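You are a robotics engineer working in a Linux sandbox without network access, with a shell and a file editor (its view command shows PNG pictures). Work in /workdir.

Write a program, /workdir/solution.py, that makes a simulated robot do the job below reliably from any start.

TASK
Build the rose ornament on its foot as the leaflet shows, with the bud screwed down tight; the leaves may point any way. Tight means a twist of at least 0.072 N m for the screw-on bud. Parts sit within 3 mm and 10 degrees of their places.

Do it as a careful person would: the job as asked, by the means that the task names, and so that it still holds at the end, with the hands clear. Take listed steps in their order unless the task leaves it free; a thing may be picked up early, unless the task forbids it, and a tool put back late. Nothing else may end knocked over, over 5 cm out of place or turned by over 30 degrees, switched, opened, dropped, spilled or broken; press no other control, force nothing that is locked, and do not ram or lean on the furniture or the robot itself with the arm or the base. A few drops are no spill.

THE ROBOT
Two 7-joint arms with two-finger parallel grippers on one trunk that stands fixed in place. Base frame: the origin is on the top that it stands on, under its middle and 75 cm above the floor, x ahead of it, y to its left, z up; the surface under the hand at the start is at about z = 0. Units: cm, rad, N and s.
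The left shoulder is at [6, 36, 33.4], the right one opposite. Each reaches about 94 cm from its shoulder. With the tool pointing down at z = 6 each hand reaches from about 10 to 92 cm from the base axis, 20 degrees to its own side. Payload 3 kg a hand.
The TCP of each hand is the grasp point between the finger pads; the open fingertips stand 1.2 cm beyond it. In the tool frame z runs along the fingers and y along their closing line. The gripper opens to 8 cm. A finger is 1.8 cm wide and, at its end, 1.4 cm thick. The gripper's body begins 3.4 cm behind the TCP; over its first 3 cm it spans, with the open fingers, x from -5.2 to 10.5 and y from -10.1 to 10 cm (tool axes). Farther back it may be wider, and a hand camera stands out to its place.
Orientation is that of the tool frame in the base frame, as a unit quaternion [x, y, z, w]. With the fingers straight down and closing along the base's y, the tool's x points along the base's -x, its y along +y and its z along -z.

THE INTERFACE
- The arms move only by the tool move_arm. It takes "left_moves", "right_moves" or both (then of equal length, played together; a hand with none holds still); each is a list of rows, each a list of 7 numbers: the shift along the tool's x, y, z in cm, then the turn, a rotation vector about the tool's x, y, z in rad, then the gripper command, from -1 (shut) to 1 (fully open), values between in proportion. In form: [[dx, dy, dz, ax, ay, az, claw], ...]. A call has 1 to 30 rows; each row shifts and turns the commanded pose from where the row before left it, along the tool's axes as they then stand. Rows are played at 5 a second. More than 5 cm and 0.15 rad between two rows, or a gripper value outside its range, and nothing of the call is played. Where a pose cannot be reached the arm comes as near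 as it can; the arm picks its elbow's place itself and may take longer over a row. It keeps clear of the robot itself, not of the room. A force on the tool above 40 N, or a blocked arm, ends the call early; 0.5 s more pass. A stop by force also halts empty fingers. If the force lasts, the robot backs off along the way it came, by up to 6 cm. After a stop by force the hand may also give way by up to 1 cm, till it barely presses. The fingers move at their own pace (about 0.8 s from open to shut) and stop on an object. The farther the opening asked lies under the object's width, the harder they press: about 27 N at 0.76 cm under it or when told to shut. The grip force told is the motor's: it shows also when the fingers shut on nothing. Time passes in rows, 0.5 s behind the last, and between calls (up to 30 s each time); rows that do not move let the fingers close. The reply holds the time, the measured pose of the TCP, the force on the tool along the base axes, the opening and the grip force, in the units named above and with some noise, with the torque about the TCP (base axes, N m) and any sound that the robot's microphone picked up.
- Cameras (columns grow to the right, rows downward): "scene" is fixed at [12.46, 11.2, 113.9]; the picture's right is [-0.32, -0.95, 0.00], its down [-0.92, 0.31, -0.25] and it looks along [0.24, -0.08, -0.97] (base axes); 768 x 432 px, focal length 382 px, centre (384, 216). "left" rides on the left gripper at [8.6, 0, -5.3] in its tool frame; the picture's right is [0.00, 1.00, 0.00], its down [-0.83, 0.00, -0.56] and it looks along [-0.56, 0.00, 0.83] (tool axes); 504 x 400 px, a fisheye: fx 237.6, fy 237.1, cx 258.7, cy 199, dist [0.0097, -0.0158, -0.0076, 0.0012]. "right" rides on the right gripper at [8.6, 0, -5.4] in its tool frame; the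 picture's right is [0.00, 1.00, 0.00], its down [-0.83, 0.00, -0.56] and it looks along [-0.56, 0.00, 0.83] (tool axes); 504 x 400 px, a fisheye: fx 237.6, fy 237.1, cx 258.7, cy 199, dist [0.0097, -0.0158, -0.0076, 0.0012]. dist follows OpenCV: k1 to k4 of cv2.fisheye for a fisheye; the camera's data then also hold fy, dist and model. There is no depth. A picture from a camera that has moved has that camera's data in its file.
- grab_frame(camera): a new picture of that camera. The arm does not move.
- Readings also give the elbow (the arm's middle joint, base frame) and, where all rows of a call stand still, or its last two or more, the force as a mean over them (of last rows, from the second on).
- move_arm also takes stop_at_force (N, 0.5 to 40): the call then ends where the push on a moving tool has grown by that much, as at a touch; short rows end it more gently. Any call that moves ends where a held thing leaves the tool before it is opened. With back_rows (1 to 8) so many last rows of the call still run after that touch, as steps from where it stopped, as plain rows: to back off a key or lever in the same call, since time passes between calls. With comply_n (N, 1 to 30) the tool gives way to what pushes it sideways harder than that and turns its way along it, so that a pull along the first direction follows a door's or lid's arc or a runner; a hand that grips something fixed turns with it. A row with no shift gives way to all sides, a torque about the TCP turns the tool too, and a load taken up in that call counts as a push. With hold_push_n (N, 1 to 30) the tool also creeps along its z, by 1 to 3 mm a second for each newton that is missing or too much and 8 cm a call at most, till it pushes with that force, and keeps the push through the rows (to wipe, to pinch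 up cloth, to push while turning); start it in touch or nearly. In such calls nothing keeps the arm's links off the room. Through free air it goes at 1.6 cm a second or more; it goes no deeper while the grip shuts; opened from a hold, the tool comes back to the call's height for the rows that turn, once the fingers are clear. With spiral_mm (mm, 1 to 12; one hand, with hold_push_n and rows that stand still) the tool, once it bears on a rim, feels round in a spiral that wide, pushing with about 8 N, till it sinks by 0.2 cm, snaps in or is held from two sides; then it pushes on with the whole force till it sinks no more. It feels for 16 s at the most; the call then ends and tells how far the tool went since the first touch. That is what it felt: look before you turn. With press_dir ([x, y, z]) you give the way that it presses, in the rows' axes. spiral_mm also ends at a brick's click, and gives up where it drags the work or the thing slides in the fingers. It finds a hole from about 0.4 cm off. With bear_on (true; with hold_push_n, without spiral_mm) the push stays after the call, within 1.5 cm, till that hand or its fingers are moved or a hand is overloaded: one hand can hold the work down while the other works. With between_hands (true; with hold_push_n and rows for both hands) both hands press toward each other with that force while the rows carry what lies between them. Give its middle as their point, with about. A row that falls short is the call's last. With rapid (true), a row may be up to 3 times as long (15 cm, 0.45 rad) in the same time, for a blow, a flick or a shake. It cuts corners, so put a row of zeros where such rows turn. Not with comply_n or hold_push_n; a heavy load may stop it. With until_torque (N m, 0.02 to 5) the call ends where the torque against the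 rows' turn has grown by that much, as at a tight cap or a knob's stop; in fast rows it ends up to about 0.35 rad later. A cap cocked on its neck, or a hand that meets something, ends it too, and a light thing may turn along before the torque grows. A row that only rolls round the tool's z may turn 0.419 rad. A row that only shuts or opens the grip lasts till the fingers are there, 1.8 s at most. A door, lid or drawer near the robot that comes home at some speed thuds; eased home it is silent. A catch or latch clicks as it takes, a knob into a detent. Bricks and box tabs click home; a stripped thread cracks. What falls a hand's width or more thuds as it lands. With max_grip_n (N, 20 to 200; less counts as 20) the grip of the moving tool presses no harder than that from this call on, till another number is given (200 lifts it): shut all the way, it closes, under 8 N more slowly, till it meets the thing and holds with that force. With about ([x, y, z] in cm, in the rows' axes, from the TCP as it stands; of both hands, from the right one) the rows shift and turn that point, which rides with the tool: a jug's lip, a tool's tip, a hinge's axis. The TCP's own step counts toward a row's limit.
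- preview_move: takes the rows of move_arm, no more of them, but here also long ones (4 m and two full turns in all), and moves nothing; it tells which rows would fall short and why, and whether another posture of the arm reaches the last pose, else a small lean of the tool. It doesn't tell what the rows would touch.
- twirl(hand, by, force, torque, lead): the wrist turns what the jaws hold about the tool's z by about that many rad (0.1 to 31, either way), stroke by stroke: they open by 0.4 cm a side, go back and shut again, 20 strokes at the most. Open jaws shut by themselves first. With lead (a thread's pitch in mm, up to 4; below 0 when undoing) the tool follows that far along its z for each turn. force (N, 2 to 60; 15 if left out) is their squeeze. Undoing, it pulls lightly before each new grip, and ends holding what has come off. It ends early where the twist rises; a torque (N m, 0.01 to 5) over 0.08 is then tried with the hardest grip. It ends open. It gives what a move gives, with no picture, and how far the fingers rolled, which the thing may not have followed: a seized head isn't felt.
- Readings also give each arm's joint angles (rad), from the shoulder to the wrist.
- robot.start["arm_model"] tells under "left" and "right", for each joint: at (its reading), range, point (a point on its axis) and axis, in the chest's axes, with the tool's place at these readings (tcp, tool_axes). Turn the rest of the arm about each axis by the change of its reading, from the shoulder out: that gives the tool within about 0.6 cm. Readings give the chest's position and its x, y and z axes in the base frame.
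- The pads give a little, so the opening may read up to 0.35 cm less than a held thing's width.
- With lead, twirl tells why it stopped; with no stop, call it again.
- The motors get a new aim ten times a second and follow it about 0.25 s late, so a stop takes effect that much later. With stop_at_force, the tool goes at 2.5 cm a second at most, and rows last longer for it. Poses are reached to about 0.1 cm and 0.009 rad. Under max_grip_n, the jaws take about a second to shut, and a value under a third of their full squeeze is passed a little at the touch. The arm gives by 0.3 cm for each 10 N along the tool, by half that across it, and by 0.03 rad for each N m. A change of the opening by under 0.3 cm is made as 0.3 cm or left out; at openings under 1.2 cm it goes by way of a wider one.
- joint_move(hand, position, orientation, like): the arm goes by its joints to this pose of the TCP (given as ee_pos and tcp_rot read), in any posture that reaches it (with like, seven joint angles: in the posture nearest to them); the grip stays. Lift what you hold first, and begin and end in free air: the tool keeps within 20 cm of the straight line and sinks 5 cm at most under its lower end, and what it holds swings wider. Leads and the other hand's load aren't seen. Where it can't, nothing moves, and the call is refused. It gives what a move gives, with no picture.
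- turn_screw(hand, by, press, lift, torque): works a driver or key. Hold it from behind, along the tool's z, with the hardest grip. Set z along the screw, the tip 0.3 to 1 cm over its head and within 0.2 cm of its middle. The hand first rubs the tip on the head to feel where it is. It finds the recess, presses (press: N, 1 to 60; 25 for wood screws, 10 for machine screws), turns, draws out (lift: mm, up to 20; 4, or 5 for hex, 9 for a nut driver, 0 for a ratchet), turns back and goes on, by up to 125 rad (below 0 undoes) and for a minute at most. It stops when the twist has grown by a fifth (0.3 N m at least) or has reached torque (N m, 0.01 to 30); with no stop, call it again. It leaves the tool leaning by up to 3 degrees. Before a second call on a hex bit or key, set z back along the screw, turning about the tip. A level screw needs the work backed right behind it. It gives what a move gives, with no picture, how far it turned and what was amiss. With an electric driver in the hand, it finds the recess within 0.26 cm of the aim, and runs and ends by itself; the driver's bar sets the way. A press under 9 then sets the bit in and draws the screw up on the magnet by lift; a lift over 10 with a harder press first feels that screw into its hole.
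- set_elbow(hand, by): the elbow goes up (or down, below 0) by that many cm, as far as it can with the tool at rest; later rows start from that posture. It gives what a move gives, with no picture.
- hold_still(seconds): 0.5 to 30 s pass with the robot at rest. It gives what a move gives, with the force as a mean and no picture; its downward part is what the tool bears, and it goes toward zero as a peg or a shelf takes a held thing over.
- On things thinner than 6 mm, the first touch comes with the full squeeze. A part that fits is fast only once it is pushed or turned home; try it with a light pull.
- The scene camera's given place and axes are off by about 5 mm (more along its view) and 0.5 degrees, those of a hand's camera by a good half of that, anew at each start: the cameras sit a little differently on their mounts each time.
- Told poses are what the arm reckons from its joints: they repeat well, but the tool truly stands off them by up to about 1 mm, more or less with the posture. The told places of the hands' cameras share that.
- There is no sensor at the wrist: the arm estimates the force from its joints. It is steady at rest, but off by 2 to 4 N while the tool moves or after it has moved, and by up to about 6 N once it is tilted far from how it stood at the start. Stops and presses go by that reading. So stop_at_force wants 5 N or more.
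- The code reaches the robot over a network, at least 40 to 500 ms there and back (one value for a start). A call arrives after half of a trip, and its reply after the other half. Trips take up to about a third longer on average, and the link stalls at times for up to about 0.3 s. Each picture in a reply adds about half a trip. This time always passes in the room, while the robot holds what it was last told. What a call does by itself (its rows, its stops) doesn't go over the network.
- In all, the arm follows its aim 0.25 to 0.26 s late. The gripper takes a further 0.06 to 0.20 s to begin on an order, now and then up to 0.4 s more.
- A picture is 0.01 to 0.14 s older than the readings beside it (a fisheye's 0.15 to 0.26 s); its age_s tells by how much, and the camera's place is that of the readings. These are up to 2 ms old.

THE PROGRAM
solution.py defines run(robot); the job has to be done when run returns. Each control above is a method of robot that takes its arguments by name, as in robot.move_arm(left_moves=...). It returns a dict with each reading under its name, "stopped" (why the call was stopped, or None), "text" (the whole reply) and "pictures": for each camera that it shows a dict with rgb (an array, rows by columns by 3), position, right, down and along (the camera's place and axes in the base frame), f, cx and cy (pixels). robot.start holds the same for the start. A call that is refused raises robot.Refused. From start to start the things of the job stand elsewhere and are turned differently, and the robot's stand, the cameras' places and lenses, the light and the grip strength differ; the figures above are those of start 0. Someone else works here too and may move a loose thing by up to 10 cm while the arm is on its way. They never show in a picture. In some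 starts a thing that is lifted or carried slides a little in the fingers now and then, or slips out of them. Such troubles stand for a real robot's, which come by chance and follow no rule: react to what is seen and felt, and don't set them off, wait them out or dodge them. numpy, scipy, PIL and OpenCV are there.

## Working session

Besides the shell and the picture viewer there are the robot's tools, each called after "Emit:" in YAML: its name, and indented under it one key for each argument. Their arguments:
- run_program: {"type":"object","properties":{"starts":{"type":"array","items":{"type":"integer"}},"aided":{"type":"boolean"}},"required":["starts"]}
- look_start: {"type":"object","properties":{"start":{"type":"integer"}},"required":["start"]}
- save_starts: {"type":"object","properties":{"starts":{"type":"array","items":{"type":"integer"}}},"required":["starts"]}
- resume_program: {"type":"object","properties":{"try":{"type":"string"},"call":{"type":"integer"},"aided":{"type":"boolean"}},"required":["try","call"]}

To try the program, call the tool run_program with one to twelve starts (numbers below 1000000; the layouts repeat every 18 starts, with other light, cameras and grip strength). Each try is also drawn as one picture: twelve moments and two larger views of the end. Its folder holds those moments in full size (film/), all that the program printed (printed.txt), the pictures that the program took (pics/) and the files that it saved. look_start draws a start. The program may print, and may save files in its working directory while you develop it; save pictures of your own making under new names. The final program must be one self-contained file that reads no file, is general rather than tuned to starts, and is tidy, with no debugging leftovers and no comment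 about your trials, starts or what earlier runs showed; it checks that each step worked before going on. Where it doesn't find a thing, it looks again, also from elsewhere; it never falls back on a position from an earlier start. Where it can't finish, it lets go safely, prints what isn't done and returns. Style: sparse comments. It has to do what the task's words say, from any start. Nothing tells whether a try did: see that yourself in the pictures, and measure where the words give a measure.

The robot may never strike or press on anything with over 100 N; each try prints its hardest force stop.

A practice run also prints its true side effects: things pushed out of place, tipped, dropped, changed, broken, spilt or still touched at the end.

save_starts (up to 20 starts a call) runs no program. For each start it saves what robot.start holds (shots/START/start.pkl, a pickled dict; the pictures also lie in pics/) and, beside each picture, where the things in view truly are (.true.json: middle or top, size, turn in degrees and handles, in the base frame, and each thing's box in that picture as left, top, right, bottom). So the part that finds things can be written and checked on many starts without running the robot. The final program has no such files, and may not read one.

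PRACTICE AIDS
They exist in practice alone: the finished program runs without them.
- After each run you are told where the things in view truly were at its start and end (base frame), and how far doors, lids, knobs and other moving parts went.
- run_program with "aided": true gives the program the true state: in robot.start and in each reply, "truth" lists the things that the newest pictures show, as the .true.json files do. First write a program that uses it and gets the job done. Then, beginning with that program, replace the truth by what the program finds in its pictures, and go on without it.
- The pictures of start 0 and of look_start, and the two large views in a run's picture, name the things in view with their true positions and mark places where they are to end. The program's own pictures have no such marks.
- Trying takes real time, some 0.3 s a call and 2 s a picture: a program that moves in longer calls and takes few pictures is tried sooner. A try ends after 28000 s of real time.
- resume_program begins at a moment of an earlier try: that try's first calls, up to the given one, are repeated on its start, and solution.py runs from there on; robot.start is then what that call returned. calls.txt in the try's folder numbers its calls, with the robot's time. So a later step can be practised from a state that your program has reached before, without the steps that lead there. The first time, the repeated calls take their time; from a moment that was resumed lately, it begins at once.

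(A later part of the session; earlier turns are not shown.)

```bash
cd /workdir; sed -n 261,500p src/k_job.py; cat x_dev.py
```

```text
    def set_down(self, goal):
        """Lowers what is held to where the tool's goal has it rest, lets go and draws back."""
        hand = self.held[0]
        self.way_out[hand] = [self.rig.tool(hand)]
        self.go(hand, shifted(goal, 2.5 * Z), step=1.5)
        self.feel(hand, goal)
        tool = self.rig.tool(hand)
        self.way_out[hand] = [backed(tool, NEAR), at_height(backed(tool, NEAR), 16)]
        self.let_go()
        self.leave(hand)
        return tool

    def drag(self, name, T):
        """Draws or pushes a part that can't be gripped out of its corner, with a fingertip."""
        rig, (hand, touch, posture, lift) = self.rig, self.plan_drag(name, T)
        tool, by, standing = T @ touch.tool, touch.kind, abs(T[2, 2]) > 0.7
        self.failed.append(tool)
        rig.use(hand)
        rig.travel(hand, posture)
        rig.jaws(hand, 8)
        self.way_out[hand] = [shifted(tool, 3 * Z), rig.tool(hand)]
        if self.feel(hand, shifted(tool, 3 * Z), 0.5) > 0.5 or self.feel(hand, shifted(tool, -0.8 * standing * Z), 0.2) > 1.5:
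            raise Trouble("the fingertip does not get to the %s" % name)
        tool = rig.tool(hand)
        rig.line(hand, shifted(tool, by), step=0.4, stop_at_force=15)
        self.way_out[hand] = [shifted(rig.tool(hand), 3 * Z), shifted(rig.tool(hand), lift)]
        self.table.loose[name] = [(0, shifted(T, (rig.tool(hand) - tool)[:3, 3] * [1, 1, 0]))]
        self.table.refresh()
        self.leave(hand)

    def shift(self, name, T):
        """Lays the part down elsewhere."""
        if not (plan := self.plan_shift(name, T)):
            return self.drag(name, T)
        pick, q, rest = plan
        G = self.take(name, T, pick)
        self.rig.travel(pick.hand, q)
        G = self.in_hand(pick.hand, name, G, self.rig.look(pick.hand))
        self.table.loose[name] = [(0, self.set_down(rest @ G) @ inv(G))]
        self.table.refresh()

    def put_on(self, name, pick, G):
        """Threads the held part on the stem and lets it go."""
        rig, table, hand = self.rig, self.table, pick.hand
        cost, q, seat, lowest = self.plan_place(hand, name, G, self.placings(name, G, pick.grasp.opening))
        if not np.isfinite(cost):
            raise Trouble("the %s can't be put on as it is held" % name)
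        turn = inv(table.foot) @ seat
        rig.travel(hand, q)
        view = rig.look(hand)
        G = self.in_hand(hand, name, G, view)
        table.track_foot(view, [(SHAPES[name], view.tool @ inv(G))])
        above, ready = self.over(table.foot @ turn, G)
        self.way_out[hand] = [above, ready]
        self.go(hand, above, step=1.5)
        self.put[name] = at_height(turn, SEAT[name])
        self.thread(hand, name, turn, G, lowest)
        out = backed(rig.tool(hand), 4.0 * (pick.grasp.width < 1))
        self.way_out[hand] = [out, at_height(out, max(ready[2, 3], table.top() + 10))]
        self.let_go(1.4 if name in WALLS else None)
        self.leave(hand)

    def thread(self, hand, name, turn, G, lowest):
        """Lowers the part on the stem, feeling for the stem's end and then for its flats."""
        rig, table = self.rig, self.table
        at_top = [pose(None, aside) for aside in (spiral(0.1, 30) if name == "bud" else spiral(0.2, 12))]
        at_shoulder = [pose(None, aside) for aside in spiral(0.055, 36)]
        if SHAPES[name].fold == 5:
            at_shoulder = [pose(None, aside) for aside in spiral(0.1, 20)]
            at_shoulder[8:8] = [pose(rot(sign * angle * DEG * Z)) for angle in (7, 14, 21, 28, 35) for sign in (1, -1)]
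        through = STEM_TOP - 0.25 if name == "bud" else max(lowest + 0.25, SHOULDER - 0.8)
        foot = centre = table.foot
        start, deepest = STEM_TOP + 0.4, (np.inf, foot)
        while True:
            self.go(hand, at_height(foot @ turn, start) @ G, step=0.5)
            self.feel(hand, at_height(foot @ turn, lowest) @ G, 0.25)
            reached = (rig.tool(hand) @ inv(G))[2, 3]
            if reached < through:
                table.foot = foot
                return
            on_top = reached > STEM_TOP - 0.25
            if not on_top and start > STEM_TOP:
                centre, start = foot, SHOULDER + 0.9
            deepest = min(deepest, (reached, pose(centre[:3, :3], foot[:3, 3])), key=first)
            tries = at_top if on_top else at_shoulder
            if not tries:
                raise Trouble("the %s does not go on the stem" % name)
            change = tries.pop(0)
            foot = (centre if change[:3, 3].any() else deepest[1]) @ change
            self.go(hand, at_height(rig.tool(hand) @ inv(G), max(start, reached + 0.3)) @ G, step=0.5)
            G = self.in_hand(hand, name, G, rig.look(hand))

    def add(self, name):
        table = self.table
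        if name in self.put:
            elsewhere = dict(table.loose)
            if table.on_stem(name, table.foot @ self.put[name]):
                return
            table.loose = elsewhere | table.loose
        T = table.inspect(name)
        pick = self.plan_pick(name, T)[1]
        if pick is None:
            return table.survey() if table.surveyed != set(table.loose) else self.shift(name, T)
        self.put_on(name, pick, self.take(name, T, pick))
        if not table.on_stem(name, table.foot @ self.put[name]):
            raise Trouble("the %s is not in its place" % name)

    def screw(self):
        """Screws the bud down from above, then tightens it while pressing the foot to the table."""
        rig, table = self.rig, self.table
        grip = table.on_axis(table.built["bud"][2, 3] + 5.0)
        tools = np.array([pose(rot(yaw * DEG * Z) @ DOWN, grip) for yaw in range(0, 360, 20)])
        options = []
        for hand in HANDS:
            q, found = rig.arms[hand].postures(backed(tools, 6))
            middle = (rig.arms[hand].low[6] + rig.arms[hand].high[6]) / 2
            cost = np.where(found, rig.effort(hand, q) + 0.5 * (q[:, 6] - middle) ** 2, np.inf)
            options += [(c, hand, posture, tool) for c, posture, tool in zip(cost, q, tools)]
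        cost, hand, q, tool = min(options, key=first)
        if not np.isfinite(cost):
            raise Trouble("no hand gets over the bud")
        rig.use(hand)
        rig.travel(hand, q)
        rig.jaws(hand, 5)
        table.track_foot(rig.look(hand))
        tool[:2, 3] = table.foot[:2, 3]
        self.go(hand, backed(tool, 4))
        self.way_out[hand] = [backed(tool, 8)]
        if self.feel(hand, tool) > 0.4:
            raise Trouble("the fingers can't get round the bud")
        for _ in range(7):
            rig.reading = rig.robot.twirl(hand=hand, by=14, force=15, torque=0.06, lead=1.4)
            if rig.reading["stopped"]:
                break
        self.way_out[hand] = [backed(rig.tool(hand), 8)]
        rig.jaws(hand, 4.8)
        rig.roll(hand, q[6])
        tool = pose(frame(-Z, rig.tool(hand)[:3, 1]), table.on_axis(SEAT["bud"] + 5.1))
        self.way_out[hand] = [backed(tool, 8)]
        tight = self.tighten(hand, tool)
        self.leave(hand)
        del table.built["bud"]
        if not (table.on_stem("bud", table.foot @ self.put["bud"]) and table.built["bud"][2, 3] < SEAT["bud"] + 0.25 and tight):
            raise Trouble("the bud is not screwed down")
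        self.tight = True

    def tighten(self, hand, tool):
        """True once a fresh grip meets the full twist as soon as it turns."""
        rig, tight = self.rig, False
        for _ in range(12):
            self.go(hand, tool, step=1.0)
            if abs(rig.jaws(hand, 0, max_grip_n=45) - 3.0) < 0.5:
                rig.play(hand, [[0] * 6 + [-1]] * 8, hold_push_n=12)
                rig.play(hand, [[0, 0, 0, 0, 0, 0.04, -1]] * 30, hold_push_n=12, until_torque=0.2)
                tight = "torque" in (rig.reading["stopped"] or "") and gap(rig.tool(hand), tool)[1] < 0.18
            rig.jaws(hand, 4.8)
            if tight:
                break
        return tight

    def recover(self):
        """Puts back what is held and takes the hands out of the work."""
        rig = self.rig
        if self.held:
            hand, _, origin, _ = self.held
            if rig.opening(hand) > 0.12 and rig.load[hand] is not None:
                self.leave(hand)
                hover = at_height(origin, max(16, origin[2, 3] + 9))
                if gap(at_height(rig.tool(hand), hover[2, 3]), hover)[0] > 1:
                    rig.travel(hand, rig.arms[hand].postures([hover])[0][0])
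                self.set_down(origin)
            else:
                self.let_go()
        for hand in HANDS:
            self.leave(hand)

    def step(self, name):
        """The next thing to do, with the named part next in turn."""
        bud = self.table.loose.get("bud")
        hemmed = bud and np.linalg.norm(self.table.from_stem("bud", bud[0][1])) < HEMMED
        if name is None:
            self.screw()
        elif name != "bud" and hemmed and self.early_shifts < 3:
            self.early_shifts += 1
            self.shift("bud", self.table.inspect("bud"))
        else:
            self.add(name)

    def run(self):
        rig, table = self.rig, self.table
        for hand in HANDS:
            rig.line(hand, at_height(rig.tool(hand), 42))
        steps, known = Counter(), False
        while not self.tight:
            name = next((name for name in SEAT if name not in table.built), None)
            steps[name] += 1
            if steps[name] > 10:
                return self.give_up()
            try:
                if not known:
                    self.recover()
                    table.survey()
                    known = True
                self.step(name)
            except Trouble as trouble:
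                print("Trouble:", trouble)
                known = False
        self.withdraw()
        print("The rose is built and its bud is tight.")

    def withdraw(self):
        for hand in HANDS:
            with suppress(Trouble):
                self.rig.use(hand)

    def give_up(self):
        with suppress(Trouble):
            self.recover()
        if self.held:
            hand = self.held[0]
            self.feel(hand, at_height(self.rig.tool(hand), 1.5), 0.5)
            self.let_go()
            self.rig.line(hand, shifted(self.rig.tool(hand), 12 * Z))
        self.withdraw()
        missing = [name for name in SEAT if name not in self.table.built]
        print("Not done: " + "".join("the %s is not on the stem, " % name for name in missing) + "the bud is not tight.")


def run(robot):
    Job(robot).run()


# ---- development harness (not part of the solution) ----
import sys, time, pickle, traceback
np.set_printoptions(precision=2, suppress=True, linewidth=220)
TRUE = {'ornament foot':'foot','long stem sleeve':'long sleeve','leaf collar':'leaf collar','short stem sleeve':'short sleeve','sepal star':'sepal star','large petal cup':'large cup','medium petal cup':'medium cup','small petal cup':'small cup','screw-on bud':'bud'}
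DEV = dict(views=[], truth={}, fits=[], clock=0)
_run = run
def _callers(n=2, skip=2):
    f = sys._getframe(skip); out = []
    while f and len(out) < n:
        if not f.f_code.co_name.startswith(('<', '_')): out.append(f.f_code.co_name)
        f = f.f_back
    return '<'.join(out)
def _name(shape): return next(n for n, s in SHAPES.items() if s is shape)
def _err(name, T):
    t = DEV['truth'].get(name)
    if t is None: return ''
    sh = SHAPES[name]; c = middle_of(name, T)
    if name == 'foot': c = T[:3, 3] + 8.7 * Z
    c0 = np.array(t['centre'], float)
    if sh.fold == 5:
        R = rot(t['yaw'] * DEG * Z); p = apply(T, sh.points) @ R; c = R @ ((p.min(0) + p.max(0)) / 2) if t['tilt'] < 3 else c
    s = 'err %s tilt %.0f/%s' % (c - c0, math.degrees(angle_between(T[:3, 2], Z)), t['tilt'])
    if sh.fold == 5 or name == 'foot': s += ' dyaw %.0f' % wrap(math.degrees(math.atan2(T[1, 0], T[0, 0])) - t['yaw'] - 18, 72)
    return s
def _wrap_fit(fn, score_first):
    def g(shape, T, views, *a, **k):
        r = fn(shape, T, views, *a, **k)
        U, sc = r[::-1] if score_first else r
        who = _callers(3)
        if not who.startswith('judged') and 'find<' not in who and not who.endswith('find'):
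            name = _name(shape)
            ids = [next((i for i, v in enumerate(DEV['views']) if v['view'] is w), -1) for w in views]
            DEV['fits'].append((who, name, U, ids, sc))
            d = gap(T, U)
            print('   fit#%d %s %s v%s %.2f moved %.2f/%.1f %s' % (len(DEV['fits']) - 1, who.rsplit('<', 1)[0], name, ids, sc, d[0], math.degrees(d[1]), _err(name, U)))
        return r
    return g
fit = _wrap_fit(fit, False); settle = _wrap_fit(settle, True)
class Spy:
    def __init__(s, robot): s._r = robot; s.start = robot.start; s.Refused = robot.Refused; s.n = 0
    def __getattr__(s, k):
        f = getattr(s._r, k)
        def g(**a):
            s.n += 1
            try: r = f(**a)
            except s.Refused as e:
                print('  REFUSED', k, _callers(4), e, a.get('hand'), np.array(a.get('like', 0)), np.array(a.get('position', 0))); raise
            DEV['clock'] = r.get('clock', 0); DEV['calls'] = s.n
            if k == 'grab_frame' or r.get('truth'):
                for t in r.get('truth') or []:
                    if t['name'] in TRUE: DEV['truth'][TRUE[t['name']]] = t
            h = s.h = a.get('hand') or ('left' if 'left_moves' in a else 'right' if 'right_moves' in a else getattr(s, 'h', 'left'))
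            extra = [l for l in r['text'].split('\n') if l.startswith(('sound', 'heard', 'fingers')) or 'sound' in l or 'thud' in l]
            if r.get('stopped') or extra or _callers(1) in ('tighten',) or 'drag' in _callers(4) or (k == 'move_arm' and 'max_grip_n' in a) or 'until_torque' in a:
                print('  call %d %s %s %s F%s M%s w%s %s %s' % (s.n, k, _callers(4), np.array(r.get(h + '_ee_pos', 0)), r.get(h + '_wrist_force'), r.get(h + '_moment'), r.get(h + '_grip_width'), (r.get('stopped') or '')[:110], extra))
            return r
        return g
_look = Rig.look
def look(self, hand):
    v = _look(self, hand); DEV['views'].append(dict(view=v, hand=hand, who=_callers(3), truth=dict(DEV['truth'])))
    for d in DEV['views'][:-16]: d['view'].smooth = d['view']._masks = None
    return v
Rig.look = look
def _trace(cls, name, show=lambda r: ''):
    f = getattr(cls, name)
    def g(self, *a, **k):
        print('%s %s  t=%.0f call %s cpu %.0f' % (name, [x for x in a if isinstance(x, str)], DEV['clock'], DEV.get('calls'), time.process_time()))
        r = f(self, *a, **k)
        if show(r): print('  ->', show(r))
        return r
    g.__name__ = '_' + name; g.__code__ = g.__code__.replace(co_name='_g')
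    setattr(cls, name, g)
_trace(Job, 'add'); _trace(Job, 'shift'); _trace(Job, 'plan_shift', lambda p: p and '%s %s rest %s axis %s' % (p[0].hand, p[0].grasp.kind, p[2][:3, 3], p[2][:3, 2])); _trace(Job, 'screw'); _trace(Job, 'recover'); _trace(Table, 'survey')
_trace(Job, 'thread'); _trace(Job, 'plan_drag', lambda p: '%s by %s lift %s q %s' % (p.hand, p.grasp.kind, p.lift, p.posture))
_take = Job.take
def take(self, name, T, p):
    print('take %s: %s kind %s sweep %.1f/%.2f lift %s q %s' % (name, p.hand, p.grasp.kind, *gap(p.grasp.sweep, np.eye(4)), p.lift, p.posture)); return _take(self, name, T, p)
take.__code__ = take.__code__.replace(co_name='_t'); Job.take = take
_recover = Job.recover
DEV['states'] = []
def _rec(self):
    DEV['states'].append(pickle.dumps(dict(table={k: v for k, v in self.table.__dict__.items() if k != 'rig'}, reading={k: v for k, v in self.rig.reading.items() if k.startswith(HANDS)}, failed=self.failed, put=self.put, held=self.held, load=self.rig.load, camera=self.rig.camera, tint=self.rig.table_tint, calls=DEV.get('calls'))))
    if len(DEV['states']) > MAXT + 1: raise RuntimeError('too many troubles')
    return _recover(self)
Job.recover = _rec
MAXT = 7
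def run(robot):
    sys.stdout = open('log.txt', 'w', buffering=1)
    try:
        _run(Spy(robot))
    except Exception:
        traceback.print_exc(file=sys.stdout)
    print('END t=%.0f cpu %.0f' % (DEV['clock'], time.process_time()), {n: (t['centre'], t['yaw'], t['tilt'], t['foot_top_z'][0]) for n, t in DEV['truth'].items()})
    V = [dict(d, view={k: x for k, x in d['view'].__dict__.items() if k not in ('smooth', '_masks')}) for d in DEV['views']]
    pickle.dump((V, DEV['fits']), open('dev.pkl', 'wb')); pickle.dump(DEV['states'], open('states.pkl', 'wb'))
```

```bash
cd /workdir; ls runs | tail -12; ls runs/032_start100; cat runs/032_start100/log.txt | cut -c1-200 | head -120; cat rb.py; cat dv.py
```

```text
031_start83
031_start85
031_start87
031_start89
032_start100
032_start76
032_start78
032_start80
032_start81
032_start84
032_start86
032_start88
calls.txt
dev.pkl
film
film.png
log.txt
pics
printed.txt
solution.py
states.pkl
recover []  t=3 call 2 cpu 0
survey []  t=3 call 2 cpu 0
   fit#0 fit_ornament<find_foot foot v[4, 5, 0, 1] 0.86 moved 0.34/0.0 err [-0.   -0.25  0.  ] tilt 0/0 dyaw -28
   fit#1 fit_ornament<measure_foot foot v[8, 9, 10] 0.78 moved 0.28/0.0 err [0.02 0.03 0.  ] tilt 0/0 dyaw -28
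   fit#2 fit_ornament<measure_foot foot v[8, 9, 10] 0.90 moved 0.04/0.0 err [ 0.04 -0.    0.  ] tilt 0/0 dyaw -1
add ['long sleeve']  t=0 call 42 cpu 12
   fit#3 best_rest<inspect long sleeve v[11, 12] 0.91 moved 0.27/4.3 err [-0.03 -0.01 -0.02] tilt 0/0
take long sleeve: left kind (2.9, 50) sweep 0.0/0.00 lift [ 0.   0.  10.1] q [-0.37  0.09  0.    2.5   0.48  1.35  0.32]
   fit#4 confirm<take long sleeve v[13] 0.00 moved 0.00/0.0 err [ 4.67 -2.81 -0.02] tilt 0/0
Trouble: the long sleeve has been moved
recover []  t=0 call 60 cpu 17
survey []  t=122 call 61 cpu 17
   fit#5 fit_ornament<find_foot foot v[18, 14, 19, 15] 0.88 moved 0.20/0.0 err [ 0.01 -0.2   0.  ] tilt 0/0 dyaw -1
   fit#6 fit_ornament<find_foot foot v[18, 19, 14, 15] 0.88 moved 0.37/0.0 err [ 0.01 -0.2   0.  ] tilt 0/0 dyaw -1
   fit#7 fit_ornament<measure_foot foot v[22, 23, 24] 0.89 moved 0.22/0.0 err [0.04 0.01 0.  ] tilt 0/0 dyaw -1
   fit#8 fit_ornament<measure_foot foot v[22, 23, 24] 0.89 moved 0.00/0.0 err [0.04 0.01 0.  ] tilt 0/0 dyaw -1
add ['long sleeve']  t=0 call 105 cpu 26
   fit#9 best_rest<inspect long sleeve v[25, 26] 0.88 moved 0.31/0.3 err [ 0.03 -0.03 -0.02] tilt 0/0
take long sleeve: left kind (3.0, 25) sweep 0.0/0.00 lift [ 0.   0.  10.1] q [-0.24 -0.28 -0.    2.8   0.14  1.04  0.19]
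   fit#10 confirm<take long sleeve v[27] 0.82 moved 0.02/0.2 err [ 0.04 -0.05 -0.02] tilt 0/0
  call 127 move_arm play<jaws<take<add [32.35 40.04  3.93] F[-2.1, 1.4, -0.3] M[-0.15, -0.18, 0.14] w2.22  []
   fit#11 fit_ornament<foot_shift foot v[29] 0.88 moved 0.24/0.0 err [-0.06 -0.21  0.  ] tilt 0/0 dyaw -1
thread ['left', 'long sleeve']  t=264 call 136 cpu 30
   fit#12 fit_ornament<foot_shift foot v[30] 0.78 moved 0.09/0.0 err [-0.06  0.   -0.  ] tilt 0/0 dyaw -1
   fit#13 on_stem<add long sleeve v[30] 0.82 moved 0.07/1.5 err [-0.02 -0.14 -0.08] tilt 0/0
add ['leaf collar']  t=0 call 143 cpu 30
   fit#14 best_rest<inspect leaf collar v[31, 32] 0.93 moved 0.17/0.0 err [-0.03 -0.06 -0.01] tilt 0/0
   fit#15 best_rest<inspect leaf collar v[31, 32] 0.52 moved 0.44/9.7 err [ 0.01 -0.05  1.39] tilt 178/0
take leaf collar: left kind (1.8, 0) sweep 0.0/0.00 lift [ 0.   0.  10.1] q [ 1.3   0.19  0.    2.31 -0.    0.64 -1.22]
   fit#16 confirm<take leaf collar v[33] 0.89 moved 0.02/0.2 err [-0.05 -0.05 -0.01] tilt 0/0
  call 160 move_arm play<jaws<take<add [ 19.9  -14.61   2.78] F[-0.6, 2.3, -0.8] M[-0.35, 0.03, 0.03] w2.5  []
   fit#17 fit_ornament<foot_shift foot v[35] 0.78 moved 0.11/0.0 err [-0.09 -0.1   0.  ] tilt 0/0 dyaw -1
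thread ['left', 'leaf collar']  t=333 call 168 cpu 33
   fit#18 fit_ornament<foot_shift foot v[36] 0.78 moved 0.11/0.0 err [-0.09  0.02  0.  ] tilt 0/0 dyaw -1
   fit#19 on_stem<add leaf collar v[36] 0.91 moved 0.03/0.5 err [-0.04 -0.16 -0.04] tilt 0/0
   fit#20 on_stem<add leaf collar v[36] 0.91 moved 0.03/20.4 err [-0.04 -0.16 -0.04] tilt 0/0
   fit#21 on_stem<add leaf collar v[36] 0.90 moved 0.04/19.4 err [-0.04 -0.16 -0.04] tilt 0/0
   fit#22 on_stem<add leaf collar v[36] 0.18 moved 0.05/4.2 err [-0.03 -0.16 -0.06] tilt 0/0
   fit#23 on_stem<add leaf collar v[36] 0.09 moved 0.04/1.0 err [-0.03 -0.16 -0.05] tilt 0/0
   fit#24 on_stem<add leaf collar v[36] 0.10 moved 0.04/0.6 err [-0.03 -0.16 -0.06] tilt 0/0
add ['short sleeve']  t=0 call 175 cpu 34
   fit#25 best_rest<inspect short sleeve v[37, 38] 0.83 moved 0.22/1.8 err [ 0.02 -0.01 -0.07] tilt 0/0
   fit#26 best_rest<inspect short sleeve v[37, 38] 0.56 moved 0.28/3.3 err [-0.1  -0.03 -0.16] tilt 90/0
   fit#27 best_rest<inspect short sleeve v[37, 38] 0.50 moved 0.59/11.4 err [-0.    0.07 -0.16] tilt 90/0
   fit#28 best_rest<inspect short sleeve v[37, 38] 0.39 moved 0.26/5.8 err [-0.13 -0.03 -0.21] tilt 95/0
   fit#29 best_rest<inspect short sleeve v[37, 38] 0.46 moved 0.20/3.4 err [-0.1  -0.06 -0.16] tilt 90/0
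take short sleeve: left kind (1.9, 25) sweep 0.0/0.00 lift [ 0.   0.  10.1] q [1.07 0.56 0.   1.67 0.01 1.34 0.02]
   fit#30 confirm<take short sleeve v[39] 0.84 moved 0.05/0.0 err [-0.01 -0.04 -0.07] tilt 0/0
  call 190 move_arm play<jaws<take<add [ 32.87 -14.16   2.78] F[-0.6, -0.1, -0.7] M[0.17, -0.11, 0.09] w2.26  []
   fit#31 fit_ornament<foot_shift foot v[41] 0.82 moved 0.17/0.0 err [-0.16 -0.15  0.  ] tilt 0/0 dyaw -1
thread ['left', 'short sleeve']  t=395 call 198 cpu 38
   fit#32 fit_ornament<foot_shift foot v[42] 0.78 moved 0.14/0.0 err [-0.04  0.05  0.  ] tilt 0/0 dyaw -1
   fit#33 on_stem<add short sleeve v[42] 0.74 moved 0.02/1.2 err [-0.08 -0.18 -0.05] tilt 0/0
add ['sepal star']  t=0 call 205 cpu 39
   fit#34 best_rest<inspect sepal star v[43, 44] 0.88 moved 0.25/0.0 err [-0.04 -0.09 -0.02] tilt 0/0 dyaw 1
   fit#35 best_rest<inspect sepal star v[43, 44] 0.78 moved 0.21/1.8 err [-0.05 -0.09  0.58] tilt 178/0 dyaw 1
take sepal star: right kind (1, 0) sweep 0.0/0.00 lift [ 6.17 -6.55 10.1 ] q [ 1.23  0.25  0.    2.23  0.    0.66 -0.95]
   fit#36 confirm<take sepal star v[45] 0.90 moved 0.08/0.4 err [-0.02 -0.   -0.01] tilt 0/0 dyaw 0
  call 227 move_arm play<jaws<take<add [18.34 22.08  2.49] F[0.6, -1.7, -0.1] M[0.27, 0.07, 0.05] w6.44  []
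   fit#37 fit_ornament<foot_shift foot v[47] 0.79 moved 0.06/0.0 err [-0.07 -0.03  0.  ] tilt 0/0 dyaw -1
thread ['right', 'sepal star']  t=479 call 236 cpu 41
   fit#38 fit_ornament<foot_shift foot v[48] 0.85 moved 0.19/0.0 err [ 0.02  0.09 -0.  ] tilt 0/0 dyaw -1
   fit#39 on_stem<add sepal star v[48] 0.85 moved 0.05/0.7 err [-0.03 -0.05  0.02] tilt 0/0 dyaw -0
add ['large cup']  t=0 call 244 cpu 42
   fit#40 best_rest<inspect large cup v[49, 50] 0.85 moved 0.32/23.9 err [0.02 0.05 0.07] tilt 0/0 dyaw 0
   fit#41 best_rest<inspect large cup v[49, 50] 0.91 moved 0.32/0.1 err [ 0.02  0.04 -0.02] tilt 0/0 dyaw 0
   fit#42 best_rest<inspect large cup v[49, 50] 0.86 moved 0.31/24.1 err [0.02 0.05 0.07] tilt 0/0 dyaw 0
take large cup: right kind (-1, 0) sweep 0.0/0.00 lift [ 8.98  0.6  10.1 ] q [1.08 0.62 0.01 1.66 0.73 0.65 0.11]
   fit#43 confirm<take large cup v[51] 0.65 moved 0.03/0.3 err [ 0.02  0.08 -0.02] tilt 0/0 dyaw 1
  call 268 move_arm play<jaws<take<add [27.49 31.88  5.39] F[-0.9, -2.1, 0.9] M[0.25, -0.09, 0.03] w0.47  []
   fit#44 fit_ornament<foot_shift foot v[53] 0.83 moved 0.16/0.0 err [ 0.06  0.02 -0.  ] tilt 0/0 dyaw -1
thread ['right', 'large cup']  t=564 call 276 cpu 44
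   fit#45 fit_ornament<foot_shift foot v[54] 0.84 moved 0.13/0.0 err [-0.03  0.08  0.  ] tilt 0/0 dyaw -1
   fit#46 on_stem<add large cup v[54] 0.89 moved 0.03/0.4 err [-0.07 -0.09  0.08] tilt 0/0 dyaw -0
add ['medium cup']  t=0 call 283 cpu 45
   fit#47 best_rest<inspect medium cup v[55, 56] 0.85 moved 0.26/23.8 err [-0.06  0.02 -0.  ] tilt 0/0 dyaw -1
   fit#48 best_rest<inspect medium cup v[55, 56] 0.88 moved 0.25/0.1 err [-0.05  0.02  0.02] tilt 0/0 dyaw -1
   fit#49 best_rest<inspect medium cup v[55, 56] 0.85 moved 0.25/23.5 err [-0.05  0.01  0.02] tilt 0/0 dyaw -0
take medium cup: left kind (-1, 0) sweep 0.0/0.00 lift [ 0.   0.  10.1] q [ 1.22  0.45 -0.02  1.97 -0.27  0.36 -1.05]
   fit#50 confirm<take medium cup v[57] 0.87 moved 0.03/0.3 err [-0.08  0.01  0.02] tilt 0/0 dyaw -0
  call 303 move_arm play<jaws<take<add [ 31.35 -28.54   5.25] F[1.8, -0.3, -1.4] M[-0.07, 0.09, -0.1] w0.47  []
   fit#51 fit_ornament<foot_shift foot v[59] 0.67 moved 0.08/0.0 err [-0.05 -0.12 -0.  ] tilt 0/0 dyaw -1
thread ['left', 'medium cup']  t=637 call 312 cpu 47
   fit#52 fit_ornament<foot_shift foot v[60] 0.75 moved 0.15/0.0 err [-0.11  0.06  0.  ] tilt 0/0 dyaw -1
   fit#53 on_stem<add medium cup v[60] 0.84 moved 0.02/0.4 err [-0.02 -0.14 -0.  ] tilt 0/0 dyaw -0
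add ['small cup']  t=0 call 320 cpu 48
   fit#54 best_rest<inspect small cup v[61, 62] 0.83 moved 0.44/22.7 err [-0.03 -0.    0.02] tilt 20/19 dyaw -1
   fit#55 best_rest<inspect small cup v[61, 62] 0.83 moved 0.34/4.4 err [-0.03  0.    0.02] tilt 20/19 dyaw -1
   fit#56 best_rest<inspect small cup v[61, 62] 0.83 moved 0.44/25.9 err [-0.03  0.    0.02] tilt 20/19 dyaw -1
   fit#57 best_rest<inspect small cup v[61, 62] 0.46 moved 0.82/13.2 err [0.09 0.03 1.19] tilt 159/19 dyaw -1
   fit#58 best_rest<inspect small cup v[61, 62] 0.45 moved 0.80/12.8 err [ 0.15 -0.    1.25] tilt 159/19 dyaw 12
   fit#59 best_rest<inspect small cup v[61, 62] 0.43 moved 0.74/10.8 err [ 0.1  -0.    1.02] tilt 164/19 dyaw -25
   fit#60 best_rest<inspect small cup v[61, 62] 0.39 moved 0.64/9.1 err [ 0.47 -0.34  0.26] tilt 66/19 dyaw 9
   fit#61 best_rest<inspect small cup v[61, 62] 0.38 moved 0.87/26.0 err [ 0.43 -0.28  0.63] tilt 90/19 dyaw 23
   fit#62 best_rest<inspect small cup v[61, 62] 0.31 moved 1.15/25.3 err [0.51 0.07 0.63] tilt 90/19 dyaw -16
take small cup: left kind (1, 0) sweep 0.0/0.00 lift [ 0.    0.   10.51] q [ 0.77 -0.38 -0.    2.87 -0.19  0.72  0.91]
   fit#63 confirm<take small cup v[63] 0.88 moved 0.09/0.4 err [ 0.06 -0.03  0.02] tilt 20/19 dyaw -1
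  call 334 move_arm play<jaws<take<add [31.22 14.3   5.4 ] F[-0.1, -0.5, 3.4] M[-0.07, 0.13, -0.01] w0.43  []
   fit#64 fit_ornament<foot_shift foot v[65] 0.72 moved 0.03/0.0 err [-0.02 -0.09  0.  ] tilt 0/0 dyaw -1
thread ['left', 'small cup']  t=699 call 343 cpu 50
   fit#65 fit_ornament<foot_shift foot v[66] 0.72 moved 0.09/0.0 err [-0.11 -0.05  0.  ] tilt 0/0 dyaw -1
   fit#66 on_stem<add small cup v[66] 0.00 moved 0.00/0.0 err [-0.11 -0.11 -0.  ] tilt 0/0 dyaw -1
   fit#67 fit_ornament<foot_shift foot v[67] 0.84 moved 0.15/0.0 err [-0.04  0.08  0.  ] tilt 0/0 dyaw -1
   fit#68 on_stem<add small cup v[66, 67] 0.76 moved 0.06/0.3 err [-0.07 -0.12  0.05] tilt 0/0 dyaw -1
add ['bud']  t=0 call 354 cpu 52
   fit#69 best_rest<inspect bud v[68, 69] 0.85 moved 0.26/2.4 err [ 0.09 -0.15  0.01] tilt 90/87
shift ['bud']  t=0 call 365 cpu 53
plan_shift ['bud']  t=0 call 365 cpu 53
  -> left sweep rest [34.85 25.35  1.66] axis [-0.9  -0.43  0.  ]
take bud: left kind sweep sweep 3.0/0.58 lift [ 8.78 -1.96  8.49] q [ 1.17  1.04  0.02  1.06  0.45  0.7  -0.81]
   fit#70 confirm<take bud v[70] 0.64 moved 0.05/1.8 err [ 0.05 -0.19  0.01] tilt 90/87
Trouble: the bud lies the other way round
recover []  t=0 call 375 cpu 92
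survey []  t=796 call 376 cpu 92
   fit#71 fit_ornament<find_foot foot v[75, 74, 71, 72] 0.72 moved 0.04/0.0 err [-0.02 -0.11 -0.  ] tilt 0/0 dyaw -1
   fit#72 fit_ornament<find_foot foot v[75, 74, 71, 72] 0.72 moved 0.39/0.0 err [-0.02 -0.12  0.  ] tilt 0/0 dyaw -1
   fit#73 fit_ornament<find_foot foot v[75, 76, 74, 71] 0.09 moved 0.44/0.0 err [-23.7  -26.79  -0.  ] tilt 0/0 dyaw -1
   fit#74 fit_ornament<find_foot foot v[72, 75, 74, 71] 0.16 moved 0.22/0.0 err [-26.92   3.99   0.  ] tilt 0/0 dyaw -1
   fit#75 fit_ornament<measure_foot foot v[77, 78, 79] 0.80 moved 0.15/0.0 err [-0.04  0.04  0.  ] tilt 0/0 dyaw -1
   fit#76 fit_ornament<measure_foot foot v[77, 78, 79] 0.45 moved 0.04/1.4 err [-0.05  0.   -0.  ] tilt 0/0 dyaw 34
from dv import *
from t_plan import Fake
def rebuild(run, layout, k):
    """State of the job after survey number k of that run (parts built as the fits tell)."""
    V,F=load(run)
    job=Job(Fake(layout)); t=job.table
    idx=[i for i,d in enumerate(V) if d['who'].startswith('survey')]
    groups=np.split(idx,np.flatnonzero(np.diff(idx)>1)+1)
    g=groups[k]; g=g[-8:]
    last=g[-1]
    foot=None
    for who,name,T,ids,sc in F:
        if ids and max(ids)<=last+3 and min(ids)>=0:
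            if name=='foot' and 'measure' in who: foot=T
    t.foot=pose(rot(yaw_of(foot)*Z),foot[:3,3]*[1,1,0])
    best={}
    for who,name,T,ids,sc in F:
        if ids and max(ids)<=last and who.startswith('on_stem') and sc>best.get(name,0.6):
            best[name]=sc; t.built[name]=at_height(inv(t.foot)@T,SEAT[name])
    s=Survey([V[i]['view'] for i in g])
    t.loose=s.find([n for n in SEAT if n not in t.built],t.ornament(),[])
    c=s.clutter(t.points()[::3]); bases=np.array([a.shoulder[:2] for a in job.rig.arms.values()])
    t.clutter=c[np.linalg.norm(c[:,None,:2]-bases,axis=-1).min(1)>11]; t.uneven=s.uneven()
    for h in HANDS: job.rig.reading[h+'_joint angles']=list(job.rig.rest(h,0))
    t.refresh()
    return job,V,F,len(groups)
def topmap(job,path='m0.png',extra=()):
    t=job.table; im=np.full((90*6,160*6,3),255,np.uint8)
    def px(p): return (int((80-p[1])*6),int((84-p[0])*6))
    for p in t.uneven: cv2.circle(im,px(p),2,(220,220,160),-1)
    for p in t.clutter[np.argsort(t.clutter[:,2])]: cv2.circle(im,px(p),3,(int(200-p[2]*6),)*3,-1)
    for p in t.points(): cv2.circle(im,px(p),1,(255,0,0),-1)
    for p in extra: cv2.circle(im,px(p),6,(0,0,255),2)
    Image.fromarray(im).save(path)

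def state(run,k):
    d=sorted(glob.glob('runs/*%s'%run))[-1]
    s=pickle.loads(pickle.load(open(d+'/states.pkl','rb'))[k])
    job=Job(Fake(int(d.split('start')[1])%18)); job.table.__dict__.update(s['table']); job.rig.reading.update(s['reading'])
    job.failed,job.put,job.held,job.rig.load=s['failed'],s['put'],s['held'],s['load']
    job.table.refresh(); return job
def terms(rig,hand,q):
    arm,twin=rig.arms[hand],rig.arms[other(hand)]
    b=arm.balls(np.atleast_2d(q)); r,l=arm.radius,arm.link
    def bt(a,ra,c,rc): return (np.linalg.norm(a[:,:,None]-c[:,None],axis=-1)-ra[:,None]-rc).min()
    tb=twin.balls(rig.joints(other(hand)))
    ob=rig.obstacles.query(b[:,l>=3])[0]-r[l>=3]; i=np.unravel_index(ob.argmin(),ob.shape)[1]
    return 'self %.1f twin %.1f twinbase %.1f mast %.1f table %.1f obst %.1f(link %d r%.1f)'%(bt(b[:,l>=6],r[l>=6],b[:,l<=2],r[l<=2]),bt(b[:,l>=2],r[l>=2],tb[:,twin.link>0],twin.radius[twin.link>0]),bt(b[:,l>=2],r[l>=2],tb[:,twin.link==0],twin.radius[twin.link==0]),bt(b[:,l>=2],r[l>=2],MAST[None],np.full(len(MAST),5.)),(b[:,l>=3,2]-r[l>=3]).min(),ob.min(),l[l>=3][i],r[l>=3][i])
def why(job,name,T):
    rig,table=job.rig,job.table
    lowest=apply(T,SHAPES[name].points)[:,2].min(); floor=BOARD if lowest>0.5 else 0
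    parts,clutter=table.points(without=name)[::2],table.clutter
    C=Counter(); tools=[]; kinds=[]
    for U,g in itertools.product(same_poses(name,T),GRASPS[name]):
        tool=U@g.tool
        if tool[2,2]>-0.5: C['flat']+=1; continue
        back=max(0,floor+0.3-hand_bottom(tool,g.opening))/-tool[2,2]
        if back>(0.75 if g.width>1 else 0.3): C['floor']+=1; continue
        tool=backed(tool,back); near=backed(tool,NEAR)
        way=np.array([tool,backed(tool,NEAR/2),near]+[shifted(P,z*Z) for P in (tool,near) for z in (3,7,12)])
        if hand_gap(way,g.opening,parts).min()<=0.2: C['parts']+=1; continue
        if hand_gap(way[:3],g.opening,clutter).min()+0.5<=0.2: C['clutter']+=1; continue
        tools.append(tool); kinds.append(g.kind)
    print(name,T[:3,3],T[:3,2],dict(C),len(tools),'left')
    if not tools: return
    tools=np.array(tools)
    for h in HANDS:
        near=backed(tools,NEAR); hover=at_height(near,15*np.ones(len(tools)))
        q,f=rig.arms[h].postures(hover)
        passed,good=rig.follow(h,q,[(hover+near)/2,near,tools,at_height(tools,hover[:,2,3])])
        c1=rig.clearance(h,q,alone=True); c2=rig.clearance(h,passed[:,2],True,True)
        print(' ',h,'ik',f.sum(),'follow',(f&good).sum(),'hover ok',(f&good&(c1>0.5)).sum(),'low ok',(f&good&(c2>0.3)).sum())
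        sc=np.where(f&good,np.minimum(c1,c2),-99)
        for i in np.argsort(-sc)[:2]:
            if sc[i]>-99: print('    ',kinds[i],'%.1f %.1f'%(c1[i],c2[i]),terms(rig,h,q[i]))
import pickle,sys,glob
from lib import *
from PIL import Image
np.set_printoptions(precision=2, suppress=True, linewidth=200)
def load(run):
    run=sorted(glob.glob('runs/*%s'%run))[-1]
    V,F=pickle.load(open(run+'/dev.pkl','rb'))
    for d in V:
        v=View.__new__(View); v.__dict__.update(d['view']); v.smooth=cv2.GaussianBlur(v.rgb.astype(np.float32),(0,0),0.6); v._masks={}; d['view']=v
    if hasattr(V[0]['view'],'told'):
        for h in HANDS:
            vs=[d['view'] for d in V if d['hand']==h]; c=inv(vs[0].tool)@vs[0].told
            for v in vs: v.T=pose(v.told[:3,:3],(v.tool@c)[:3,3])
            m=mount_from_pads(vs[:4])
            for v in vs: v.T=v.T@m
    return V,F
def overlay(view,items,centre=None,half=None,n=380,inner=True):
    if centre is None:
        M=np.array([[-n/400,0,n/2+n/400*252],[0,-n/400,n]]); k=1
    else:
        c=view.project(centre); h=half/np.linalg.norm(centre-view.eye)*view.focal[0]*1.05
        k=n/(2*h); M=np.array([[-k,0,n/2+k*c[0]],[0,-k,n/2+k*c[1]]])
    im=cv2.warpAffine(view.rgb,M,(n,n),flags=cv2.INTER_CUBIC)
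    for sh,T in items:
        idx,px,nr,out,con,w=sh.edges(view,T,inner,[i for i in items if i[0] is not sh])
        for p,o in zip(px@M[:,:2].T+M[:,2],out):
            cv2.circle(im,(int(p[0]*16),int(p[1]*16)),12,(255,255,0) if o else (0,255,255),-1,cv2.LINE_AA,4)
    return im
def sheet(ims,path='m0.png',cols=4):
    ims=list(ims); 
    while len(ims)%cols and len(ims)>cols: ims.append(ims[0]*0)
    Image.fromarray(np.vstack([np.hstack(ims[i:i+cols]) for i in range(0,len(ims),cols)])).save(path)
if __name__=='__main__':
    V,F=load(sys.argv[1]); ims=[]
    for a in sys.argv[2:]:
        if a[0]=='v': ims.append(overlay(V[int(a[1:])]['view'],[])); continue
        who,name,T,ids,sc=F[int(a)]
        sh=SHAPES[name]
        for i in ids:
            if i<0: continue
            if name=='foot': ims.append(overlay(V[i]['view'],[(sh,T),(SHAPES['stem'],T)]))
            else: ims.append(overlay(V[i]['view'],[(sh,T)],middle_of(name,T),sh.radius*1.15+0.7))
    sheet(ims)
```

```bash
cd /workdir; sed -n 120,200p runs/032_start100/log.txt | cut -c1-200; python3 dv.py 032_start100 v68 v69 v70 v75; cat t57.py; cat t52.py
```

```text
   fit#76 fit_ornament<measure_foot foot v[77, 78, 79] 0.45 moved 0.04/1.4 err [-0.05  0.   -0.  ] tilt 0/0 dyaw 34
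   fit#77 fit_ornament<measure_foot foot v[77, 78, 79] 0.45 moved 0.03/1.8 err [-0.03  0.02  0.  ] tilt 0/0 dyaw -23
   fit#78 fit_ornament<measure_foot foot v[77, 78, 79] 0.70 moved 0.03/10.0 err [-0.02  0.02  0.  ] tilt 0/0 dyaw -3
   fit#79 fit_ornament<measure_foot foot v[77, 78, 79] 0.81 moved 0.04/0.1 err [-0.01  0.01  0.  ] tilt 0/0 dyaw -1
   fit#80 fit_ornament<measure_foot foot v[77, 78, 79] 0.68 moved 0.04/9.6 err [-0.01  0.02  0.  ] tilt 0/0 dyaw 1
   fit#81 fit_ornament<measure_foot foot v[77, 78, 79] 0.47 moved 0.02/4.3 err [-0.03  0.03  0.  ] tilt 0/0 dyaw 19
add ['bud']  t=0 call 413 cpu 99
   fit#82 best_rest<inspect bud v[80, 81] 0.88 moved 0.54/6.6 err [-0.04 -0.06 -0.02] tilt 96/87
   fit#83 inspect<add bud v[80, 81] 0.87 moved 0.08/0.7 err [-0.13  0.15  0.  ] tilt 84/87
shift ['bud']  t=0 call 424 cpu 100
plan_shift ['bud']  t=0 call 424 cpu 100
plan_drag ['bud']  t=0 call 424 cpu 118
Trouble: there is no way to get at the bud
recover []  t=0 call 424 cpu 190
survey []  t=0 call 424 cpu 190
   fit#84 fit_ornament<find_foot foot v[84, 85, 82, 86] 0.74 moved 0.13/0.0 err [-0.01 -0.13  0.  ] tilt 0/0 dyaw -1
   fit#85 fit_ornament<find_foot foot v[84, 85, 82, 86] 0.74 moved 0.39/0.0 err [-0.01 -0.14  0.  ] tilt 0/0 dyaw -1
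   fit#86 fit_ornament<find_foot foot v[85, 84, 86, 83] 0.07 moved 0.29/0.0 err [-23.64 -26.55   0.  ] tilt 0/0 dyaw -1
   fit#87 fit_ornament<find_foot foot v[82, 85, 84, 83] 0.11 moved 0.50/0.0 err [-26.1    3.94   0.  ] tilt 0/0 dyaw -1
   fit#88 fit_ornament<measure_foot foot v[87, 88, 89] 0.80 moved 0.18/0.0 err [-0.03  0.05  0.  ] tilt 0/0 dyaw -1
   fit#89 fit_ornament<measure_foot foot v[87, 88, 89] 0.46 moved 0.04/1.3 err [-0.04  0.01  0.  ] tilt 0/0 dyaw 34
   fit#90 fit_ornament<measure_foot foot v[87, 88, 89] 0.44 moved 0.02/2.0 err [-0.03  0.03  0.  ] tilt 0/0 dyaw -23
   fit#91 fit_ornament<measure_foot foot v[87, 88, 89] 0.69 moved 0.03/10.0 err [-0.01  0.02  0.  ] tilt 0/0 dyaw -3
   fit#92 fit_ornament<measure_foot foot v[87, 88, 89] 0.81 moved 0.05/0.2 err [-0.01  0.01  0.  ] tilt 0/0 dyaw -1
   fit#93 fit_ornament<measure_foot foot v[87, 88, 89] 0.67 moved 0.04/9.5 err [-0.    0.03  0.  ] tilt 0/0 dyaw 2
   fit#94 fit_ornament<measure_foot foot v[87, 88, 89] 0.46 moved 0.03/3.5 err [0.   0.05 0.  ] tilt 0/0 dyaw 20
add ['bud']  t=0 call 460 cpu 198
   fit#95 best_rest<inspect bud v[90, 91] 0.88 moved 0.32/1.3 err [-0.   -0.09  0.01] tilt 90/87
   fit#96 inspect<add bud v[90, 91] 0.84 moved 0.08/0.5 err [-0.11  0.11  0.01] tilt 90/87
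shift ['bud']  t=0 call 473 cpu 199
plan_shift ['bud']  t=0 call 473 cpu 199
plan_drag ['bud']  t=0 call 473 cpu 219
Trouble: there is no way to get at the bud
recover []  t=0 call 473 cpu 309
survey []  t=0 call 473 cpu 309
   fit#97 fit_ornament<find_foot foot v[96, 92, 97, 93] 0.68 moved 0.14/0.0 err [-0.   -0.12  0.  ] tilt 0/0 dyaw -1
   fit#98 fit_ornament<find_foot foot v[96, 92, 97, 93] 0.68 moved 0.39/0.0 err [-0.01 -0.14  0.  ] tilt 0/0 dyaw -1
   fit#99 fit_ornament<find_foot foot v[97, 98, 96, 92] 0.10 moved 0.30/0.0 err [-23.6  -26.34   0.  ] tilt 0/0 dyaw -1
   fit#100 fit_ornament<find_foot foot v[93, 97, 92, 96] 0.11 moved 0.22/0.0 err [-26.48   4.28   0.  ] tilt 0/0 dyaw -1
   fit#101 fit_ornament<measure_foot foot v[99, 100, 101] 0.80 moved 0.17/0.0 err [-0.04  0.04  0.  ] tilt 0/0 dyaw -1
   fit#102 fit_ornament<measure_foot foot v[99, 100, 101] 0.43 moved 0.04/0.5 err [-0.01  0.02 -0.  ] tilt 0/0 dyaw 36
   fit#103 fit_ornament<measure_foot foot v[99, 100, 101] 0.44 moved 0.03/2.8 err [-0.01  0.03  0.  ] tilt 0/0 dyaw -22
   fit#104 fit_ornament<measure_foot foot v[99, 100, 101] 0.68 moved 0.02/9.0 err [-0.02  0.03  0.  ] tilt 0/0 dyaw -4
   fit#105 fit_ornament<measure_foot foot v[99, 100, 101] 0.80 moved 0.03/0.1 err [-0.02  0.01  0.  ] tilt 0/0 dyaw -1
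   fit#106 fit_ornament<measure_foot foot v[99, 100, 101] 0.73 moved 0.03/10.4 err [-0.02  0.01  0.  ] tilt 0/0 dyaw 1
   fit#107 fit_ornament<measure_foot foot v[99, 100, 101] 0.44 moved 0.05/2.3 err [ 0.    0.06 -0.  ] tilt 0/0 dyaw 21
add ['bud']  t=0 call 513 cpu 319
   fit#108 best_rest<inspect bud v[102, 103] 0.90 moved 0.45/10.0 err [-0.07 -0.12 -0.06] tilt 96/87
   fit#109 inspect<add bud v[102, 103] 0.89 moved 0.05/0.3 err [-0.15  0.06 -0.04] tilt 84/87
shift ['bud']  t=0 call 524 cpu 321
plan_shift ['bud']  t=0 call 524 cpu 321
plan_drag ['bud']  t=0 call 524 cpu 348
Trouble: there is no way to get at the bud
recover []  t=0 call 524 cpu 441
survey []  t=0 call 524 cpu 441
   fit#110 fit_ornament<find_foot foot v[106, 104, 107, 105] 0.67 moved 0.16/0.0 err [-0.01 -0.15  0.  ] tilt 0/0 dyaw -1
   fit#111 fit_ornament<find_foot foot v[106, 104, 107, 105] 0.65 moved 0.36/0.0 err [-0.   -0.19  0.  ] tilt 0/0 dyaw -1
   fit#112 fit_ornament<find_foot foot v[106, 107, 105] 0.08 moved 0.36/0.0 err [-23.8  -26.06   0.  ] tilt 0/0 dyaw -1
   fit#113 fit_ornament<find_foot foot v[106, 107, 105] 0.09 moved 0.92/0.0 err [-25.66 -22.87   0.  ] tilt 0/0 dyaw -1
   fit#114 fit_ornament<measure_foot foot v[108, 109, 110] 0.81 moved 0.20/0.0 err [-0.05  0.05  0.  ] tilt 0/0 dyaw -1
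   fit#115 fit_ornament<measure_foot foot v[108, 109, 110] 0.46 moved 0.03/1.4 err [-0.04  0.02  0.  ] tilt 0/0 dyaw 34
   fit#116 fit_ornament<measure_foot foot v[108, 109, 110] 0.45 moved 0.03/1.2 err [-0.04  0.03  0.  ] tilt 0/0 dyaw -24
   fit#117 fit_ornament<measure_foot foot v[108, 109, 110] 0.69 moved 0.03/9.6 err [-0.02  0.02  0.  ] tilt 0/0 dyaw -3
   fit#118 fit_ornament<measure_foot foot v[108, 109, 110] 0.82 moved 0.05/0.2 err [-0.01  0.02  0.  ] tilt 0/0 dyaw -1
   fit#119 fit_ornament<measure_foot foot v[108, 109, 110] 0.68 moved 0.04/9.4 err [-0.02  0.02  0.  ] tilt 0/0 dyaw 2
   fit#120 fit_ornament<measure_foot foot v[108, 109, 110] 0.47 moved 0.03/4.0 err [-0.01  0.04  0.  ] tilt 0/0 dyaw 19
add ['bud']  t=0 call 558 cpu 450
   fit#121 best_rest<inspect bud v[111, 112] 0.89 moved 0.41/8.2 err [-0.1  -0.14 -0.09] tilt 96/87
   fit#122 best_rest<inspect bud v[111, 112] 0.20 moved 0.76/22.9 err [-0.03 -1.61  1.59] tilt 18/87
   fit#123 inspect<add bud v[111, 112] 0.87 moved 0.05/0.1 err [-0.18  0.04 -0.08] tilt 84/87
shift ['bud']  t=0 call 569 cpu 452
plan_shift ['bud']  t=0 call 569 cpu 452
plan_drag ['bud']  t=0 call 569 cpu 472
Trouble: there is no way to get at the bud
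recover []  t=0 call 569 cpu 558
survey []  t=0 call 569 cpu 558
   fit#124 fit_ornament<find_foot foot v[116, 117, 113, 114] 0.74 moved 0.16/0.0 err [-0.01 -0.15  0.  ] tilt 0/0 dyaw -1
   fit#125 fit_ornament<find_foot foot v[116, 117, 113, 114] 0.73 moved 0.38/0.0 err [-0.01 -0.16  0.  ] tilt 0/0 dyaw -1
   fit#126 fit_ornament<find_foot foot v[117, 116, 118, 115] 0.10 moved 0.82/0.0 err [-23.22 -26.86  -0.  ] tilt 0/0 dyaw -1
   fit#127 fit_ornament<find_foot foot v[114, 117, 113, 116] 0.09 moved 0.52/0.0 err [-26.24   4.28   0.  ] tilt 0/0 dyaw -1
   fit#128 fit_ornament<measure_foot foot v[119, 120, 121] 0.81 moved 0.20/0.0 err [-0.04  0.05  0.  ] tilt 0/0 dyaw -1
from rb import *
run,k,fi=sys.argv[1],int(sys.argv[2]),int(sys.argv[3])
V,F=load(run); who,name,T,ids,sc=F[fi]
job=self=state(run,k); t=job.table; rig=job.rig
T=pose(frame(T[:3, 2], np.cross(T[:3, 2], Z)), T[:3, 3])
t.loose[name]=[(0,T)]; t.refresh(); job.failed=[]
solids, clutter = around = self.table.around(name, T)
m=middle_of(name,T); ax=unit(T[:3,2]*[1,1,0]); ax*=np.sign(ax[1]); y0=np.cross(ax,Z)
for skew,pitch,aside,along in itertools.product((-15,0,15,30),(-15,0,20),(0,2),(0,1.4)):
    y=rot(skew*DEG*Z)@y0
    R=frame(-Z,y)
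    if R[1,0]<0: R=frame(-Z,-y)
    R=R@rot(-pitch*DEG*Y); tool=pose(R,m+aside*y+along*ax+0.1*Z); op=min(8,4.3+2*aside)
    g=hand_gaps(tool,op,solids).min(); ins=np.maximum(0,0.5-hand_gaps(tool,op,clutter)).sum()
    if g<0.2: continue
    s=''
    for h in HANDS:
        q,f=rig.arms[h].postures([tool]); s+=' %s %s'%(h[0],'%.1f'%rig.clearance(h,q,True,True)[0] if f[0] else '-')
    print(skew,pitch,aside,along,'z',R[:,2],'ped %.1f in %.0f bottom %.1f'%(g,ins,hand_bottom(tool,op)),s)
from rb import *
import time
run,k,fi=sys.argv[1],int(sys.argv[2]),int(sys.argv[3])
V,F=load(run); who,name,T,ids,sc=F[fi]
job=state(run,k); t=job.table
if abs(T[2,2])<0.7: T=pose(frame(T[:3, 2], np.cross(T[:3, 2], Z)), T[:3, 3])
t.loose[name]=[(0,T)]; t.refresh(); job.failed=[]
out='%s %s %s %s'%(run,name,middle_of(name,T),T[:3,2]); t0=time.time()
if 's' in sys.argv[4]:
    p=job.plan_shift(name,T); out+='\n  shift %s %.0fs'%(p and '%s %s rest %s %s'%(p[0].hand,p[0].grasp.kind,middle_of(name,p[2]),p[2][:3,2]),time.time()-t0)
if 'd' in sys.argv[4]:
    t0=time.time()
    try:
        p=job.plan_drag(name,T); W=T@p.grasp.tool; out+='\n  drag %s by %s at %s z %s y %s %.0fs'%(p.hand,p.grasp.kind,W[:3,3],W[:3,2],W[:3,1],time.time()-t0)
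    except Trouble as e: out+=str(e)
print(out)
```

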